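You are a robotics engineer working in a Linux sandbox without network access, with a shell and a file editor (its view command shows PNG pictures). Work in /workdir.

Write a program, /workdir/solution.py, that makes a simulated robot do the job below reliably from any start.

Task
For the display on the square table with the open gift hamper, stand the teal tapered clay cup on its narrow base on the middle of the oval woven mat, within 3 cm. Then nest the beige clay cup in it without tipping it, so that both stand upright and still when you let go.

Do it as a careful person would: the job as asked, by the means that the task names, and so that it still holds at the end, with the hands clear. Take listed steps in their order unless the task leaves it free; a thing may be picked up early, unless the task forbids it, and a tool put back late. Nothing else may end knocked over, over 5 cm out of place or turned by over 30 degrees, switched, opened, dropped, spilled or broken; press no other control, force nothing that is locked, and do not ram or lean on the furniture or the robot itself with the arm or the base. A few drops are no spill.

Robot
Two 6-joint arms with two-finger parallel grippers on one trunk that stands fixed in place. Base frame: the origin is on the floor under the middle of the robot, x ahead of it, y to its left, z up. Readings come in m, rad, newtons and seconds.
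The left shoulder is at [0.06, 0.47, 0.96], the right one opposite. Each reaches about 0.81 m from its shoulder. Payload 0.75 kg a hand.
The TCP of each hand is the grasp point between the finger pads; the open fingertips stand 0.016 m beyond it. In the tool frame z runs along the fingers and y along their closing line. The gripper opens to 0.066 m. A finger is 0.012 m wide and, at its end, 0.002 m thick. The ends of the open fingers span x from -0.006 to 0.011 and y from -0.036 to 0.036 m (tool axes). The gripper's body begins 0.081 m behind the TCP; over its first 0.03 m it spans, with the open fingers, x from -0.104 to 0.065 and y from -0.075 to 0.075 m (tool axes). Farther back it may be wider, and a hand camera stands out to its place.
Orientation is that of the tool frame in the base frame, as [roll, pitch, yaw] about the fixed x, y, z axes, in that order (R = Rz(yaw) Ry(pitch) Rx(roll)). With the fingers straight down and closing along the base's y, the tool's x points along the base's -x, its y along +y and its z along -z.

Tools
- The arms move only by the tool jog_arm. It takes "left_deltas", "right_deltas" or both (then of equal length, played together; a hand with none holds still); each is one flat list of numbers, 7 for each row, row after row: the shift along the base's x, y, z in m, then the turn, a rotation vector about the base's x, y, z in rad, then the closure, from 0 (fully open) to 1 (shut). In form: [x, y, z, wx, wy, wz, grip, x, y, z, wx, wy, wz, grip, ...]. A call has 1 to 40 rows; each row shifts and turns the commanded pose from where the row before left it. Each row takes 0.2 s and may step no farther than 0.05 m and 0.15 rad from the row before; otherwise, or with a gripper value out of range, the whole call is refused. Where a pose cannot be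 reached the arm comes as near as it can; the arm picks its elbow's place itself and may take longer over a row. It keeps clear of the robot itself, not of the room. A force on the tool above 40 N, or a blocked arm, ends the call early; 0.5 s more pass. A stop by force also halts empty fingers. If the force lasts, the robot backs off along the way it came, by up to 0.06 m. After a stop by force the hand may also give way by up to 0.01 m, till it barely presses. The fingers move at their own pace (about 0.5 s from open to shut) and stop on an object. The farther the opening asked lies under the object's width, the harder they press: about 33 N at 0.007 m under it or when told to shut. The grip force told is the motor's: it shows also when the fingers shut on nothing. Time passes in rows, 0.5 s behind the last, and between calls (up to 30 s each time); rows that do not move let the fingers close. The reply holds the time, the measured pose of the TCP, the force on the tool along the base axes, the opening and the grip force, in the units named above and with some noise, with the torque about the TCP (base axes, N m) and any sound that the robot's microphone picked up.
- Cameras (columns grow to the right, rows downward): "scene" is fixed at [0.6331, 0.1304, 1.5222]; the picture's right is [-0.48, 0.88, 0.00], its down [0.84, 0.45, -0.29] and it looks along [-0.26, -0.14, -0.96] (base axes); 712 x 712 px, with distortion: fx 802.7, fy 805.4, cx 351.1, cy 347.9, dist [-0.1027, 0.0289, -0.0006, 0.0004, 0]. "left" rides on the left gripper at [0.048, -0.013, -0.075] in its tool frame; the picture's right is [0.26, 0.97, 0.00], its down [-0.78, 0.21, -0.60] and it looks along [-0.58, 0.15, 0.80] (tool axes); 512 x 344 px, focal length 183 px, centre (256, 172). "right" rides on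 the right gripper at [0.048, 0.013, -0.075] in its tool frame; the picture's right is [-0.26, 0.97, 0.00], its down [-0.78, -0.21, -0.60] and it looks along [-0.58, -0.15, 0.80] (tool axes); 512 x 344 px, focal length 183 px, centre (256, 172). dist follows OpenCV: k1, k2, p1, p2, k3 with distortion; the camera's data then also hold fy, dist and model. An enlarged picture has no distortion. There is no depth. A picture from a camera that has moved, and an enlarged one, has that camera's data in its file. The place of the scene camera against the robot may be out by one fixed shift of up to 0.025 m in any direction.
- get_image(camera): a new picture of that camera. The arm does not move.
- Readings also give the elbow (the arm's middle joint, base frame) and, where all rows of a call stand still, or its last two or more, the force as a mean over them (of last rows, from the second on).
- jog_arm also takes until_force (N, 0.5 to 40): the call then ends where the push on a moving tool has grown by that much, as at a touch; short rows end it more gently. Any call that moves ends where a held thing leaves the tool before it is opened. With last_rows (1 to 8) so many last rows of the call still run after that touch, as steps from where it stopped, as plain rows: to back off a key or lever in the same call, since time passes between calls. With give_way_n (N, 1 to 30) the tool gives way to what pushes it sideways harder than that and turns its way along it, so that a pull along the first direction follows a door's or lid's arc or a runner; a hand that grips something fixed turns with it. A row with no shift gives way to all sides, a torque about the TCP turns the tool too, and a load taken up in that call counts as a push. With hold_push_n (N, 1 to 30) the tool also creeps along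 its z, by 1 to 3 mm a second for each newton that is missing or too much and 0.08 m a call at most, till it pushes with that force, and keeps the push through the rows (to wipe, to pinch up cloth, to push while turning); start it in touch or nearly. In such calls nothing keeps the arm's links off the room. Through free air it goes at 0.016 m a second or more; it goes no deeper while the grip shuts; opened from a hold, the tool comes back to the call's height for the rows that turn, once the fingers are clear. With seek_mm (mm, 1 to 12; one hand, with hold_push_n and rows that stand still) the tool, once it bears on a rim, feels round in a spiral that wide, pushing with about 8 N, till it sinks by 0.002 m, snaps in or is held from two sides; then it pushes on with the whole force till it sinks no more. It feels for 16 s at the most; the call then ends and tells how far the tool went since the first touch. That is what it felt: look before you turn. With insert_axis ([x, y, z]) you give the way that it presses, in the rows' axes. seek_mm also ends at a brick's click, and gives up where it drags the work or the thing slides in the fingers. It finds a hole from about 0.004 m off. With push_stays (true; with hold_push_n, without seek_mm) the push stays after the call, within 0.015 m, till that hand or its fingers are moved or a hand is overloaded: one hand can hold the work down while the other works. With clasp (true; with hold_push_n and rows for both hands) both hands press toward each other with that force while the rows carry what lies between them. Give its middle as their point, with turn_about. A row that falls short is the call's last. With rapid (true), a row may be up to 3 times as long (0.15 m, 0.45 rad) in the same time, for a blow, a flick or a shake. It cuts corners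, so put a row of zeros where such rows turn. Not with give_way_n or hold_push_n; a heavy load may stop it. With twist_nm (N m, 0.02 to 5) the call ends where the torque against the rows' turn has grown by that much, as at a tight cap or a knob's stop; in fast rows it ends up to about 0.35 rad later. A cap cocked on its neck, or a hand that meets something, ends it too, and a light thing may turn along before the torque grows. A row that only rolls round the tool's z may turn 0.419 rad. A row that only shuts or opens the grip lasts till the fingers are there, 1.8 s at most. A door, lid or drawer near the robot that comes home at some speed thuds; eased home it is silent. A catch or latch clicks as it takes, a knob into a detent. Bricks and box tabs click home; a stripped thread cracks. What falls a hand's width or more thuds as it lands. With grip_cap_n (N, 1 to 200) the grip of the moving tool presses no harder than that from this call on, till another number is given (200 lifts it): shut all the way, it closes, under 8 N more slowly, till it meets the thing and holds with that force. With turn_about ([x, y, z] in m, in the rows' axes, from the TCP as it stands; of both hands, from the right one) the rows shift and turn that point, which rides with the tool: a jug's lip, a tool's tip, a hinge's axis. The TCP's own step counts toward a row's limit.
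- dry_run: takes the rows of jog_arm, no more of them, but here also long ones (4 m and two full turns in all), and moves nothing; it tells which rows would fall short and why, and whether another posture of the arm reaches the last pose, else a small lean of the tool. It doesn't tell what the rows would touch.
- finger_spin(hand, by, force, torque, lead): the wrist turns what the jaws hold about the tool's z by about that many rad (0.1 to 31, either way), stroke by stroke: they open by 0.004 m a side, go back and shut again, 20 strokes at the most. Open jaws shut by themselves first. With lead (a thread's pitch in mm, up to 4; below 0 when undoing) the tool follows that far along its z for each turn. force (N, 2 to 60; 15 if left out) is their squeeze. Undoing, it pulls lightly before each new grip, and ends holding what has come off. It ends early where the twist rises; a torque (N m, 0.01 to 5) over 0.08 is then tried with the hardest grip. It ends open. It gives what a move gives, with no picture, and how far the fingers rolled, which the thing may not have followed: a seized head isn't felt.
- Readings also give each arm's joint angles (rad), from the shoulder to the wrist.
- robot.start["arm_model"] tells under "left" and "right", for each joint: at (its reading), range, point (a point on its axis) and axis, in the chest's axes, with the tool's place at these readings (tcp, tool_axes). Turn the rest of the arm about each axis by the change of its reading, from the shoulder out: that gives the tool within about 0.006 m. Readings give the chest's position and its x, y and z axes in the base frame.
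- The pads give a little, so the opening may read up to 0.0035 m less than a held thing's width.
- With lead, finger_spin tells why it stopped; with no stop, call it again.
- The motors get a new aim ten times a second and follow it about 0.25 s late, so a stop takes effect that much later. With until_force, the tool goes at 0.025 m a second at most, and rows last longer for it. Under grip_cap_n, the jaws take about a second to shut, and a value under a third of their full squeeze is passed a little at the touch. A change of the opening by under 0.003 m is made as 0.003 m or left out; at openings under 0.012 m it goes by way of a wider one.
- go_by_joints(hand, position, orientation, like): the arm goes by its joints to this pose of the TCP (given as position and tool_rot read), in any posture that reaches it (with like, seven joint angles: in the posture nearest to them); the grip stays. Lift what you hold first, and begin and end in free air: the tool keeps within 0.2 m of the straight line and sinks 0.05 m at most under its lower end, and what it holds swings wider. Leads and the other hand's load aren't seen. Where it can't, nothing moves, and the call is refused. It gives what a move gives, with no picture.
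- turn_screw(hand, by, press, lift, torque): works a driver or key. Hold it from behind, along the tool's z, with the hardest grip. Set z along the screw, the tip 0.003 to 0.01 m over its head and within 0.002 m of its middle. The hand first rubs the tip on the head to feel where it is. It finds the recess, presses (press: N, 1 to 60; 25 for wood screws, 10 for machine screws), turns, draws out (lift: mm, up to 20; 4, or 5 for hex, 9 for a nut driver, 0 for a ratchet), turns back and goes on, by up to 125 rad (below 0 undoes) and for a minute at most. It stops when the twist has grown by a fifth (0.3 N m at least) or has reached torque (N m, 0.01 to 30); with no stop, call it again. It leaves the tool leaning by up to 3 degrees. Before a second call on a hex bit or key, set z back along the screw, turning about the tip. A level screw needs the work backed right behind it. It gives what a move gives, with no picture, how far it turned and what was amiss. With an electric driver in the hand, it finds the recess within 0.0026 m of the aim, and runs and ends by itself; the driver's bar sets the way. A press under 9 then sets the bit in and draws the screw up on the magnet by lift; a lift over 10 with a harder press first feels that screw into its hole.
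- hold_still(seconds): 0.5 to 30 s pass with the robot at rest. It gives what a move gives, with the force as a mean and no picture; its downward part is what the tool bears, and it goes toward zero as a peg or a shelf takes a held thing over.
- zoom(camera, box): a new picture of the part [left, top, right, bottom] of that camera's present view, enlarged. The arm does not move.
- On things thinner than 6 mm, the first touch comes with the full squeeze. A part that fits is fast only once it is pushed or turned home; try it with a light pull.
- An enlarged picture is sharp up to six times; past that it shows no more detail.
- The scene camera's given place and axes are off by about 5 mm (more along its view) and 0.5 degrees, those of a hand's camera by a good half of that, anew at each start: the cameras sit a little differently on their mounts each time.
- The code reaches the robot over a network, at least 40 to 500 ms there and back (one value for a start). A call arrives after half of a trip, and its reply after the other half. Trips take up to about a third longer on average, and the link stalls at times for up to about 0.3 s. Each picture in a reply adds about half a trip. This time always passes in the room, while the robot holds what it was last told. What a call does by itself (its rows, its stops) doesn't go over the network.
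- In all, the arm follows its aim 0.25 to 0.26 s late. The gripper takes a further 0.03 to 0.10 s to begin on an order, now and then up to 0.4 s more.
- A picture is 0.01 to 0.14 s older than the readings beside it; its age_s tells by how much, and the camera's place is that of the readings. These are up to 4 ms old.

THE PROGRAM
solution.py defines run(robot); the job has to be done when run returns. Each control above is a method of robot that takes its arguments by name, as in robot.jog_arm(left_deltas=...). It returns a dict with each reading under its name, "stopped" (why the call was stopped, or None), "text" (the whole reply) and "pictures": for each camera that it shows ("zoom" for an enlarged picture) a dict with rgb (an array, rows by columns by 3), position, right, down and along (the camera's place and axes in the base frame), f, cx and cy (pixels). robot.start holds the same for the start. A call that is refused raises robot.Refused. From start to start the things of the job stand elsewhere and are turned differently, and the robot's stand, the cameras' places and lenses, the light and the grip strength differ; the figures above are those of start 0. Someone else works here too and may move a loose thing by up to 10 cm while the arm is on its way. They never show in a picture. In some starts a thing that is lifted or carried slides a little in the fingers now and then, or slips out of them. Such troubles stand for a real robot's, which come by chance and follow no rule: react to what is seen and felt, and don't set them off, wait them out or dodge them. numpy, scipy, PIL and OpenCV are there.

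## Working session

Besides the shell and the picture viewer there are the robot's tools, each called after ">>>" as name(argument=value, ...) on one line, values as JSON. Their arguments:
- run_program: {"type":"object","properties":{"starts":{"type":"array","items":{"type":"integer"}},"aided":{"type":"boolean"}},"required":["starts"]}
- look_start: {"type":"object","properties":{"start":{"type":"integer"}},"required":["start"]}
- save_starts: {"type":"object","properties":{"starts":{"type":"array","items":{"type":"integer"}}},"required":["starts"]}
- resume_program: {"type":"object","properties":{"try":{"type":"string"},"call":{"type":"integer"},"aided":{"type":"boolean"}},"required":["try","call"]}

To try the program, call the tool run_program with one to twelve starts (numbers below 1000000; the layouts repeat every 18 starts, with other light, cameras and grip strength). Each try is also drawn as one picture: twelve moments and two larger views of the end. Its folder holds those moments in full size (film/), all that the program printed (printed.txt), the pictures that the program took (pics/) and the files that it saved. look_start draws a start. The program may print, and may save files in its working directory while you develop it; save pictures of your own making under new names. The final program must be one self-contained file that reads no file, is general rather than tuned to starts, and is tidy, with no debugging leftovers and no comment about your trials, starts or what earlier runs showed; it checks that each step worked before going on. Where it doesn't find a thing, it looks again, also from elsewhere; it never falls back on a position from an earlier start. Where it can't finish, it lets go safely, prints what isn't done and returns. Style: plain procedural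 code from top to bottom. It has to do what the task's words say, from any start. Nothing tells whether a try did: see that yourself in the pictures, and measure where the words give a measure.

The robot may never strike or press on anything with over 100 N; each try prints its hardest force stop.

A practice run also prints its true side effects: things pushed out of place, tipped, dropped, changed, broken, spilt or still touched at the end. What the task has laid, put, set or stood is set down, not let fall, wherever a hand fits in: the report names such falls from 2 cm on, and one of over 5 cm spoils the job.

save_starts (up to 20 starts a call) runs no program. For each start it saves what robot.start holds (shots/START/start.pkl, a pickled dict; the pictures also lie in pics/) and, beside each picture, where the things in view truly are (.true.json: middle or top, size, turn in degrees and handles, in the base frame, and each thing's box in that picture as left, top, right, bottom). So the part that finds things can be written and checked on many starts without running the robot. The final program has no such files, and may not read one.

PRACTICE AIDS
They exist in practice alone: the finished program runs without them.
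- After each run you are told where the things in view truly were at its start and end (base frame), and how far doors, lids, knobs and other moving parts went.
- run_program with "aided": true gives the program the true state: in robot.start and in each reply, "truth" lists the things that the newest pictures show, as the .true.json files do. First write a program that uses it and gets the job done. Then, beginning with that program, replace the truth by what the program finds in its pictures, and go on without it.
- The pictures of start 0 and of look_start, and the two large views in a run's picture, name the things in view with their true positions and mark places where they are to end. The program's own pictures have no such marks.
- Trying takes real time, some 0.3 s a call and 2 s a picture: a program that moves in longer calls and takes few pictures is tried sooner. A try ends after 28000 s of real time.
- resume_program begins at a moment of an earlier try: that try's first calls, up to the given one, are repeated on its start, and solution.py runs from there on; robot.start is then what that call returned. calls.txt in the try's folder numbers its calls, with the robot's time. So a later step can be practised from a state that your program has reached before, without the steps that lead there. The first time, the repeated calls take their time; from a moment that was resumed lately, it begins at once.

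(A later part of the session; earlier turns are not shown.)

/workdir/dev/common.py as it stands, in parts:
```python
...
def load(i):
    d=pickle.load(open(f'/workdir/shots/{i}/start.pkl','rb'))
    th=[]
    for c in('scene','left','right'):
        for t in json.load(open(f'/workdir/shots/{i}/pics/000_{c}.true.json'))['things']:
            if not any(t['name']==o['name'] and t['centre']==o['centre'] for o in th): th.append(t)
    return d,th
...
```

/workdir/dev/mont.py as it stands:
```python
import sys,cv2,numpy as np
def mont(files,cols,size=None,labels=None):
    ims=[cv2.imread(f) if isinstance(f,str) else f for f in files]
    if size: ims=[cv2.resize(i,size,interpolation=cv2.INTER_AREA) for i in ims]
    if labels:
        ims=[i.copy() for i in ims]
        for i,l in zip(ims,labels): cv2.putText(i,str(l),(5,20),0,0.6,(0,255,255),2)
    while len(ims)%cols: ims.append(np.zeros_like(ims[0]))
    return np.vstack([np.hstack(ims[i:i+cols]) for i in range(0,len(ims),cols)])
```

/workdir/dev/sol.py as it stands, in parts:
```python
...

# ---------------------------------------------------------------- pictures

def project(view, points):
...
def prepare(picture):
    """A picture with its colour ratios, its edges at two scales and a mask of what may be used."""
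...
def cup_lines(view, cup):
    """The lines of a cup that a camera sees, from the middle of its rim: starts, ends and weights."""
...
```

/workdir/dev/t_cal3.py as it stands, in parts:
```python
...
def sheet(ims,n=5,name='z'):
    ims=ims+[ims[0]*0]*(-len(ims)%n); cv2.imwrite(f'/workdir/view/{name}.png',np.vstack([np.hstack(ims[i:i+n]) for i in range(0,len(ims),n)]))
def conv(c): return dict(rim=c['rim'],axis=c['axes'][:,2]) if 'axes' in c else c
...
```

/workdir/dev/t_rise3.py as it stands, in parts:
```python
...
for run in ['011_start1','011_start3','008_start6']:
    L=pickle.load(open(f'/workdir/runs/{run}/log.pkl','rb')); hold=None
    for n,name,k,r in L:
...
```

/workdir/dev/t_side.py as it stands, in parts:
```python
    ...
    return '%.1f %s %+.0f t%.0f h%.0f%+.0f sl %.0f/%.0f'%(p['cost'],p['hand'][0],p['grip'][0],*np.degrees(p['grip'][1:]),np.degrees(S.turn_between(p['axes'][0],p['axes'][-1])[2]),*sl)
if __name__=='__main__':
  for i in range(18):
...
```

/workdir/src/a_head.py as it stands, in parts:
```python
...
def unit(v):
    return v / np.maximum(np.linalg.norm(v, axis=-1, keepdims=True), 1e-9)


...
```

```bash
cd /workdir && for s in 2 7 8 9 10 11; do grep -E "^#[0-9]+ (zoom|get_image)" runs/013_start$s/log.txt | tail -1; grep "spot beige" runs/013_start$s/log.txt | tail -2 | cut -c1-130; done; n=$(grep -n LOWERED runs/013_start2/log.txt | head -1 | cut -d: -f1); sed -n "$((n-52)),$((n))p" runs/013_start2/log.txt | grep -v "look" | sed -E 's/stopped in row ([0-9]+).*/STOP\1/' | cut -c1-170
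```

```text
#285 zoom right [0.441, 0.049, 0.667] t0 y-134 [0.442, 0.049, 0.703] t4 y-134
    spot beige rim [0.418  0.0461 0.7518] moved [-4.8  4.1  4.8] tilt [ 3.  -2.1] val 1.17 seen 1.00 sharp 1.45 tint 0.81
    spot beige rim [0.4179 0.0363 0.7516] moved [-4.9 -5.6  4.6] tilt [ 1.6 -1.9] val 1.20 seen 1.00 sharp 1.42 tint 0.54
#373 zoom right [0.452, 0.049, 0.667] t0 y149 [0.453, 0.049, 0.705] t8 y77
    spot beige rim [0.4434 0.0483 0.7567] moved [-9.6  7.9  9.7] tilt [ 3.3 -7.1] val 1.09 seen 1.00 sharp 1.40 tint 0.70
    spot beige rim [0.4446 0.036  0.7527] moved [-8.4 -4.4  5.7] tilt [ 1.5 -7.7] val 1.11 seen 1.00 sharp 1.38 tint 0.52
#146 zoom left [0.452, 0.002, 0.667] t0 y-155 [0.452, 0.001, 0.705] t8 y-47
    spot beige rim [0.4442 0.0163 0.7485] moved [2.2 2.8 1.5] tilt [-6.5 -4.5] val 1.18 seen 1.00 sharp 1.50 tint 0.80
    spot beige rim [0.4351 0.0147 0.7549] moved [-6.9  1.2  7.9] tilt [-5.3 -4. ] val 1.06 seen 1.00 sharp 1.39 tint 0.80
#97 zoom right [0.471, 0.019, 0.667] t0 y105 [0.471, 0.019, 0.703] t4 y-111
    spot beige rim [0.4583 0.0197 0.7505] moved [-4.9  3.2  3.5] tilt [-2.6 -3. ] val 1.08 seen 1.00 sharp 1.33 tint 0.58
    spot beige rim [0.4543 0.01   0.7525] moved [-8.9 -6.5  5.5] tilt [-3.  -3.4] val 1.24 seen 1.00 sharp 1.52 tint 0.39
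#100 zoom right [0.464, 0.009, 0.667] t0 y118 [0.464, 0.008, 0.704] t5 y10
    spot beige rim [0.4685 0.0186 0.7468] moved [ 0.8 -0.7 -0.2] tilt [-2.8  3.9] val 1.18 seen 1.00 sharp 1.41 tint 0.70
    spot beige rim [0.4674 0.0169 0.7503] moved [-0.3 -2.5  3.3] tilt [-2.8  3.6] val 1.21 seen 1.00 sharp 1.52 tint 0.31
#106 zoom right [0.469, 0.023, 0.667] t0 y42 [0.469, 0.023, 0.702] t2 y114
    spot beige rim [0.4535 0.0277 0.7493] moved [-1.6 -0.4  2.3] tilt [ 1.3 -0.6] val 1.15 seen 1.00 sharp 1.43 tint 0.61
    spot beige rim [0.4514 0.0203 0.7515] moved [-3.8 -7.8  4.5] tilt [ 1.6 -1.1] val 1.26 seen 1.00 sharp 1.50 tint 0.28
#67 107.9s r 1 rows d=[ 0. -5. -4.] -> [0.4461, -0.1852, 0.7761] err [ 1. -1. -1.] deg [ 0. -0.  0.] F [2.5, 3.7, 4.8] w 0.0439/0N 
#68 get_image right [0.437, 0.046, 0.667] t0 y-136 [0.458, -0.145, 0.661] t0 y-142
    spot beige rim [ 0.4399 -0.1523  0.7037] moved [-0.7 -1.8  2.7] tilt [ 0.1 -0.1] val 0.82 seen 0.77 sharp 1.43 tint 0.50
#69 109.9s r 2 rows d=[  1.   3. -23.] -> [0.4429, -0.1893, 0.7494] err [-4. -7. -3.] deg [-0.  1. -0.] F [-11.1, -11.3, 6.0] w 0.0439/0N 
#70 110.7s r 1 rows d=[4. 7. 0.] -> [0.4473, -0.1818, 0.7491] err [ 0.  1. -0.] deg [-0.  0.  0.] F [-11.2, -11.2, 5.9] w 0.0439/0N 
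#71 get_image right [0.437, 0.046, 0.667] t0 y-136 [0.458, -0.145, 0.661] t0 y-142
    spot beige rim [ 0.4399 -0.1528  0.703 ] moved [ 0.  -0.4 -0.7] tilt [0.1 0.1] val 0.81 seen 0.75 sharp 1.46 tint 0.61
#72 112.4s r 2 rows d=[ -0.  -1. -22.] -> [0.4465, -0.1829, 0.7272] err [-1.  0.  0.] deg [-0.  0.  0.] F [-11.0, -10.5, 7.6] w 0.0439/0N 
#73 get_image right [0.437, 0.046, 0.667] t0 y-136 [0.458, -0.145, 0.661] t0 y-142
    spot beige rim [ 0.44   -0.1528  0.7029] moved [ 0.1 -0.1 -0.1] tilt [0.1 0.1] val 0.73 seen 0.73 sharp 1.44 tint 0.61
#74 114.2s r 3 rows d=[  1.  -0. -26.] -> [0.4483, -0.1834, 0.702] err [ 1. -0.  1.] deg [ 0. -0. -0.] F [-11.3, -9.9, 8.4] w 0.0439/0N 
#75 get_image right [0.437, 0.046, 0.667] t0 y-136 [0.458, -0.145, 0.661] t0 y-142
    spot beige rim [ 0.4404 -0.1534  0.7025] moved [ 0.4 -0.6 -0.4] tilt [-0.7 -0.1] val 0.67 seen 0.73 sharp 1.28 tint 0.64
  ** beige:r-21
#76 115.7s r 1 rows d=[-1. -0. -5.] -> [0.4483, -0.1838, 0.6973] err [ 1. -0.  1.] deg [ 0. -0.  0.] F [-9.8, -11.2, 7.1] w 0.0439/0N 
#77 117.2s r 2 rows d=[0. 0. 0.] -> [0.448, -0.1834, 0.6965] err [-0.  0. -1.] deg [0. 0. 0.] F [-2.6, -2.3, 4.9] w 0.0065/23N 
#78 118.2s r 2 rows d=[-0.  0. 28.] -> [0.4448, -0.1862, 0.706] err [ -3.  -3. -19.] deg [-1.  1.  0.] F [10.8, 11.1, -12.9] w 0.0065/23N 
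#79 119.3s r 2 rows d=[ 3.  3. 19.] -> [0.4487, -0.1835, 0.7254] err [ 1. -0.  1.] deg [-0.  0. -0.] F [11.2, 10.8, -12.0] w 0.0065/23N 
#80 get_image right [0.437, 0.046, 0.667] t0 y-136 [0.464, -0.147, 0.692] t3 y-152
    spot beige rim [ 0.4462 -0.1568  0.7329] moved [ 4.8 -3.2  1.7] tilt [ 3.2 -0.4] val 0.50 seen 0.50 sharp 1.42 tint 0.73
#81 122.3s r 8 rows d=[-6. 97. 78.] -> [0.4437, -0.0906, 0.799] err [ 1. -4. -5.] deg [-0.  1. -0.] F [-3.1, -3.9, -8.7] w 0.0065/24N 
#82 get_image right [0.437, 0.046, 0.667] t0 y-136 [0.449, -0.051, 0.764] t1 y-132
    spot beige rim [ 0.4319 -0.0573  0.8021] moved [ 1.5  1.4 -3. ] tilt [2.6 1.1] val 0.51 seen 0.52 sharp 1.38 tint 0.26
#83 125.3s r 8 rows d=[-7. 97.  9.] -> [0.441, 0.0123, 0.8234] err [ 5.  6. 16.] deg [ 2. -1.  0.] F [-16.5, -27.0, -0.1] w 0.0065/23N 
#84 126.5s r 2 rows d=[ -5.  -6. -16.] -> [0.4376, 0.0112, 0.815] err [1. 5. 7.] deg [ 1. -1.  0.] F [1.9, 3.6, 3.8] w 0.0065/23N 
#85 127.3s r 1 rows d=[-1. -5. -7.] -> [0.4337, 0.0056, 0.8049] err [-3. -1. -3.] deg [-0.  0.  0.] F [4.5, 10.0, 2.3] w 0.0065/23N 
#86 get_image right [0.437, 0.046, 0.667] t0 y-136 [0.433, 0.044, 0.768] t4 y-122
    spot beige rim [0.4213 0.0469 0.7983] moved [ 4.5  7.2 -8. ] tilt [-0.9  9.1] val 0.45 seen 0.57 sharp 1.24 tint 0.33
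#87 get_image right [0.437, 0.046, 0.667] t0 y-136 [0.433, 0.044, 0.767] t4 y-122
    spot beige rim [0.424  0.0484 0.7977] moved [ 3.   1.5 -0.6] tilt [-3.1 13.7] val 0.42 seen 0.61 sharp 1.17 tint 0.38
#88 130.5s r 5 rows d=[-47.  22.   0.] -> [0.3869, 0.0207, 0.7787] err [ -0.  -7. -26.] deg [-2.  1. -0.] F [10.3, 24.6, -9.8] w 0.0065/23N 
#89 131.8s r 3 rows d=[ 0.  7. 32.] -> [0.3872, 0.0286, 0.8116] err [0. 1. 1.] deg [ 0. -0. -0.] F [11.3, 26.1, -7.3] w 0.0065/23N 
#90 get_image right [0.437, 0.046, 0.667] t0 y-136 [0.391, 0.071, 0.779] t14 y-120
    spot beige rim [0.3807 0.0781 0.8061] moved [ 2.4  6.4 -3.4] tilt [-4.4  1.7] val 0.46 seen 0.64 sharp 1.16 tint 0.44
    spot teal rim [0.4465 0.0307 0.6565] moved [ 28.3 -10.3 -50.5] tilt [-0.1  0.1] val 0.42 seen 0.77 sharp 0.84 tint 0.57
#91 135.5s r 9 rows d=[ 66. -48. -53.] -> [0.4537, -0.0119, 0.7796] err [ 0.  7. 21.] deg [ 2. -0.  1.] F [5.5, 10.1, -0.4] w 0.0065/23N 
#92 136.6s r 2 rows d=[ -0.  -7. -21.] -> [0.454, -0.0181, 0.7661] err [0. 1. 7.] deg [ 1. -1. -0.] F [1.7, 5.0, 3.7] w 0.0065/23N 
#93 137.4s r 1 rows d=[-0. -1. -7.] -> [0.4534, -0.0205, 0.7608] err [-0. -1.  2.] deg [ 0. -0.  0.] F [-10.6, -15.4, 10.0] w 0.0065/23N 
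#94 138.7s r 3 rows d=[  0.   1. -31.] -> [0.4577, -0.0103, 0.7518] err [ 4.  9. 22.] deg [ 2. -1.  0.] F [-14.5, -18.0, 26.7] w 0.0073/22N 
#95 get_image right [0.45, 0.047, 0.671] t12 y-136 [0.459, 0.039, 0.729] t20 y-122
    spot beige rim [0.4496 0.0383 0.7612] moved [-0.9 -1.3  9. ] tilt [4.3 1.3] val 0.45 seen 0.66 sharp 1.10 tint 0.39
#96 get_image right [0.451, 0.048, 0.671] t12 y-136 [0.459, 0.04, 0.729] t20 y-122
    LOWERED aim [0.4465 0.0307 0.7035] high 57.7
```

```bash
cd /workdir/dev && cat > ov.py <<'EOF'
from common import *
import sol as S
def spots(run):
    L=pickle.load(open(f'/workdir/runs/{run}/log.pkl','rb')); pic=None; out=[]
    for n,name,k,r in L:
        if name=='jog_arm': rd=r
        if name=='get_image': pic=(k['camera'],r)
        if name=='zoom': pic=None
        if name=='look': lk=r
        if name=='spot' and pic and pic[0]!='scene':
            p=dict(pic[1]['pictures'][pic[0]],**lk['cam']); free=np.unpackbits(k['free'])[:344*512].reshape(344,512).astype(np.float32)
            out.append(dict(run=run,n=n,p=p,free=free,cup=r,colour=k['colour'],guess=k['guess'],a=k['a'],truth=pic[1].get('truth'),look=lk,hand=pic[0]))
    return out
def draw(x,cups,scale=1.3):
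    v=S.prepare(x['p']); im=cv2.resize(x['p']['rgb'][...,::-1],None,fx=scale,fy=scale,interpolation=cv2.INTER_CUBIC)
    fr=cv2.resize(x['free'],None,fx=scale,fy=scale); cv2.drawContours(im,cv2.findContours((fr>.5).astype(np.uint8),cv2.RETR_LIST,cv2.CHAIN_APPROX_NONE)[0],-1,(255,0,0),1)
    for c,col in zip(cups,((0,0,255),(0,255,0),(255,0,255))):
        if c:
            a,b,w=S.cup_lines(v,c)
            for q in (S.project(v,c['rim']+a)+.5)*scale-.5: cv2.circle(im,tuple(q.round().astype(int)),1,col,-1)
    cv2.putText(im,'%s %d %s'%(x['run'],x['n'],x['colour']),(2,im.shape[0]-6),0,.5,(255,255,255)); return im
def sheet(ims,n=2,name='z'):
    ims=ims+[ims[0]*0]*(-len(ims)%n); cv2.imwrite(f'/workdir/view/{name}.png',np.vstack([np.hstack(ims[i:i+n]) for i in range(0,len(ims),n)]))
if __name__=='__main__':
    X=[x for x in spots(sys.argv[1]) if str(x['n']) in sys.argv[2:]]
    sheet([draw(x,[x['cup']]) for x in X])
EOF
python ov.py 013_start2 82 87 90
```

```text
(no output)
```

View /workdir/view/z.png

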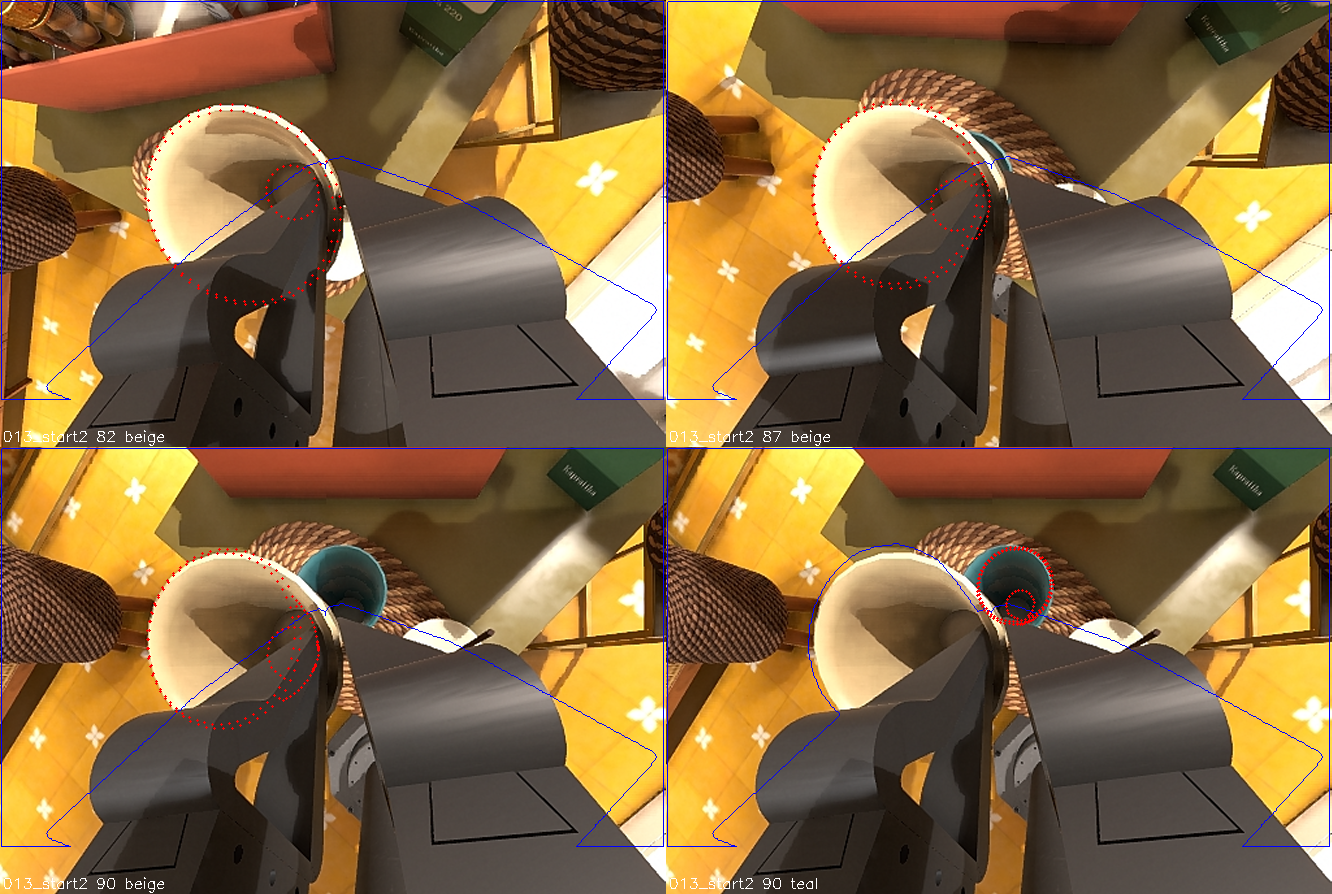

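```bash
cd /workdir && awk '/^#15[0-9] /,/^#240 /' runs/012_start7/log.txt | grep -E "get_image|w 0.00" | sed -E 's/ err .* F / F /; s/stopped in row ([0-9]+).*/STOP\1/; s/[0-9.]+s //; s/get_image//' | cut -c1-100 | grep left | sed -n '4,24p'; python - <<'EOF'
import pickle,sys,numpy as np,glob
sys.path.insert(0,'/workdir/dev'); import sol as S
np.set_printoptions(suppress=True,precision=1)
for f in sorted(glob.glob('/workdir/runs/013*/log.pkl')):
    L=pickle.load(open(f,'rb')); held=None; prev=1
    for n,name,k,r in L:
        if name=='look': pose=r['pose']; w=r['width']
        if name=='spot' and r and k['colour']=='beige' and 'w' in dir() and w<.012 and np.linalg.norm(k['position']-pose[0])<.12: held=(S.unit((r['rim']-pose[0])*[1,1,0]),r['axis'],n)
        if name=='rise' and r:
            d=held[0]; t=np.cross(S.UP,d); a=k['inner']['axis']
            print(f[-22:-8],n,'rise %.1f'%(1000*r),'tilt away/tangent',np.degrees([a@d,a@t]),'true',[c['tilt'] for c in k['truth']],'held',np.degrees([held[1]@d,held[1]@t]))
EOF
```

```text
#161  left [0.429, 0.059, 0.667] t0 y-148 [0.429, 0.059, 0.703] t4 y140
#163  left [0.429, 0.059, 0.667] t0 y-148 [0.429, 0.059, 0.703] t4 y140
#168  left [0.43, 0.061, 0.667] t0 y-153 [0.433, 0.058, 0.727] t4 y135
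#175  left [0.429, 0.062, 0.668] t1 y-153 [0.428, 0.062, 0.705] t2 y135
#177  left [0.429, 0.061, 0.667] t0 y-153 [0.429, 0.061, 0.701] t0 y135
#184  left [0.438, 0.059, 0.667] t0 y-160 [0.435, 0.059, 0.729] t2 y128
#190  left [0.434, 0.061, 0.669] t4 y-161 [0.432, 0.062, 0.704] t2 y127
#192  left [0.437, 0.059, 0.667] t0 y-161 [0.437, 0.059, 0.702] t2 y127
#199  left [0.439, 0.062, 0.668] t2 y-163 [0.443, 0.056, 0.727] t0 y119
#205  left [0.438, 0.061, 0.669] t3 y-167 [0.436, 0.06, 0.706] t1 y119
#207  left [0.44, 0.062, 0.667] t0 y-168 [0.44, 0.061, 0.703] t3 y120
#214  left [0.443, 0.064, 0.668] t1 y-174 [0.446, 0.058, 0.729] t3 y112
#222  left [0.443, 0.062, 0.668] t2 y-176 [0.443, 0.061, 0.703] t2 y112
#224  left [0.444, 0.064, 0.667] t0 y-176 [0.444, 0.063, 0.703] t3 y112
#231  left [0.446, 0.066, 0.667] t0 y179 [0.448, 0.061, 0.73] t4 y106
#237  left [0.446, 0.065, 0.668] t1 y178 [0.445, 0.064, 0.706] t2 y105
#239  left [0.446, 0.065, 0.667] t0 y178 [0.446, 0.065, 0.702] t1 y106
ns/013_start10 96 rise 35.5 tilt away/tangent [4.5 1.6] true [0, 5] held [0.2 0.4]
ns/013_start10 100 rise 35.5 tilt away/tangent [4.2 1.8] true [0, 5] held [0.2 0.4]
ns/013_start11 102 rise 34.5 tilt away/tangent [ 0.3 -1.5] true [0, 2] held [-0.3  0.1]
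ns/013_start11 106 rise 34.0 tilt away/tangent [ 0.1 -1.9] true [0, 2] held [-0.3  0.1]
uns/013_start2 281 rise 34.5 tilt away/tangent [ 1.1 -3.5] true [0, 4] held [ 0.6 -0.9]
uns/013_start2 285 rise 34.0 tilt away/tangent [ 0.1 -2.5] true [0, 4] held [ 0.6 -0.9]
uns/013_start7 155 rise 43.5 tilt away/tangent [-0.7 -6.6] true [0, 6] held [ 0.5 -0. ]
uns/013_start7 178 rise 43.5 tilt away/tangent [-0.6 -6.8] true [0, 6] held [ 0.5 -0. ]
uns/013_start7 369 rise 35.5 tilt away/tangent [-4.7  6.2] true [0, 8] held [ 2.6 -3. ]
uns/013_start7 373 rise 35.5 tilt away/tangent [-3.1  7.2] true [0, 8] held [ 2.6 -3. ]
uns/013_start8 93 rise 42.5 tilt away/tangent [1.9 0.3] true [0, 2] held [-0.3  0.1]
uns/013_start8 97 rise 43.0 tilt away/tangent [ 2.  -0.2] true [0, 2] held [-0.3  0.1]
uns/013_start8 142 rise 36.5 tilt away/tangent [-1.6  7.7] true [0, 8] held [ 0.1 -0.1]
uns/013_start8 146 rise 36.5 tilt away/tangent [-1.6  6.5] true [0, 8] held [ 0.1 -0.1]
uns/013_start9 93 rise 35.5 tilt away/tangent [-3.8 -1.1] true [0, 4] held [0.  0.7]
uns/013_start9 97 rise 35.0 tilt away/tangent [-4.4 -1.1] true [0, 4] held [0.  0.7]
```

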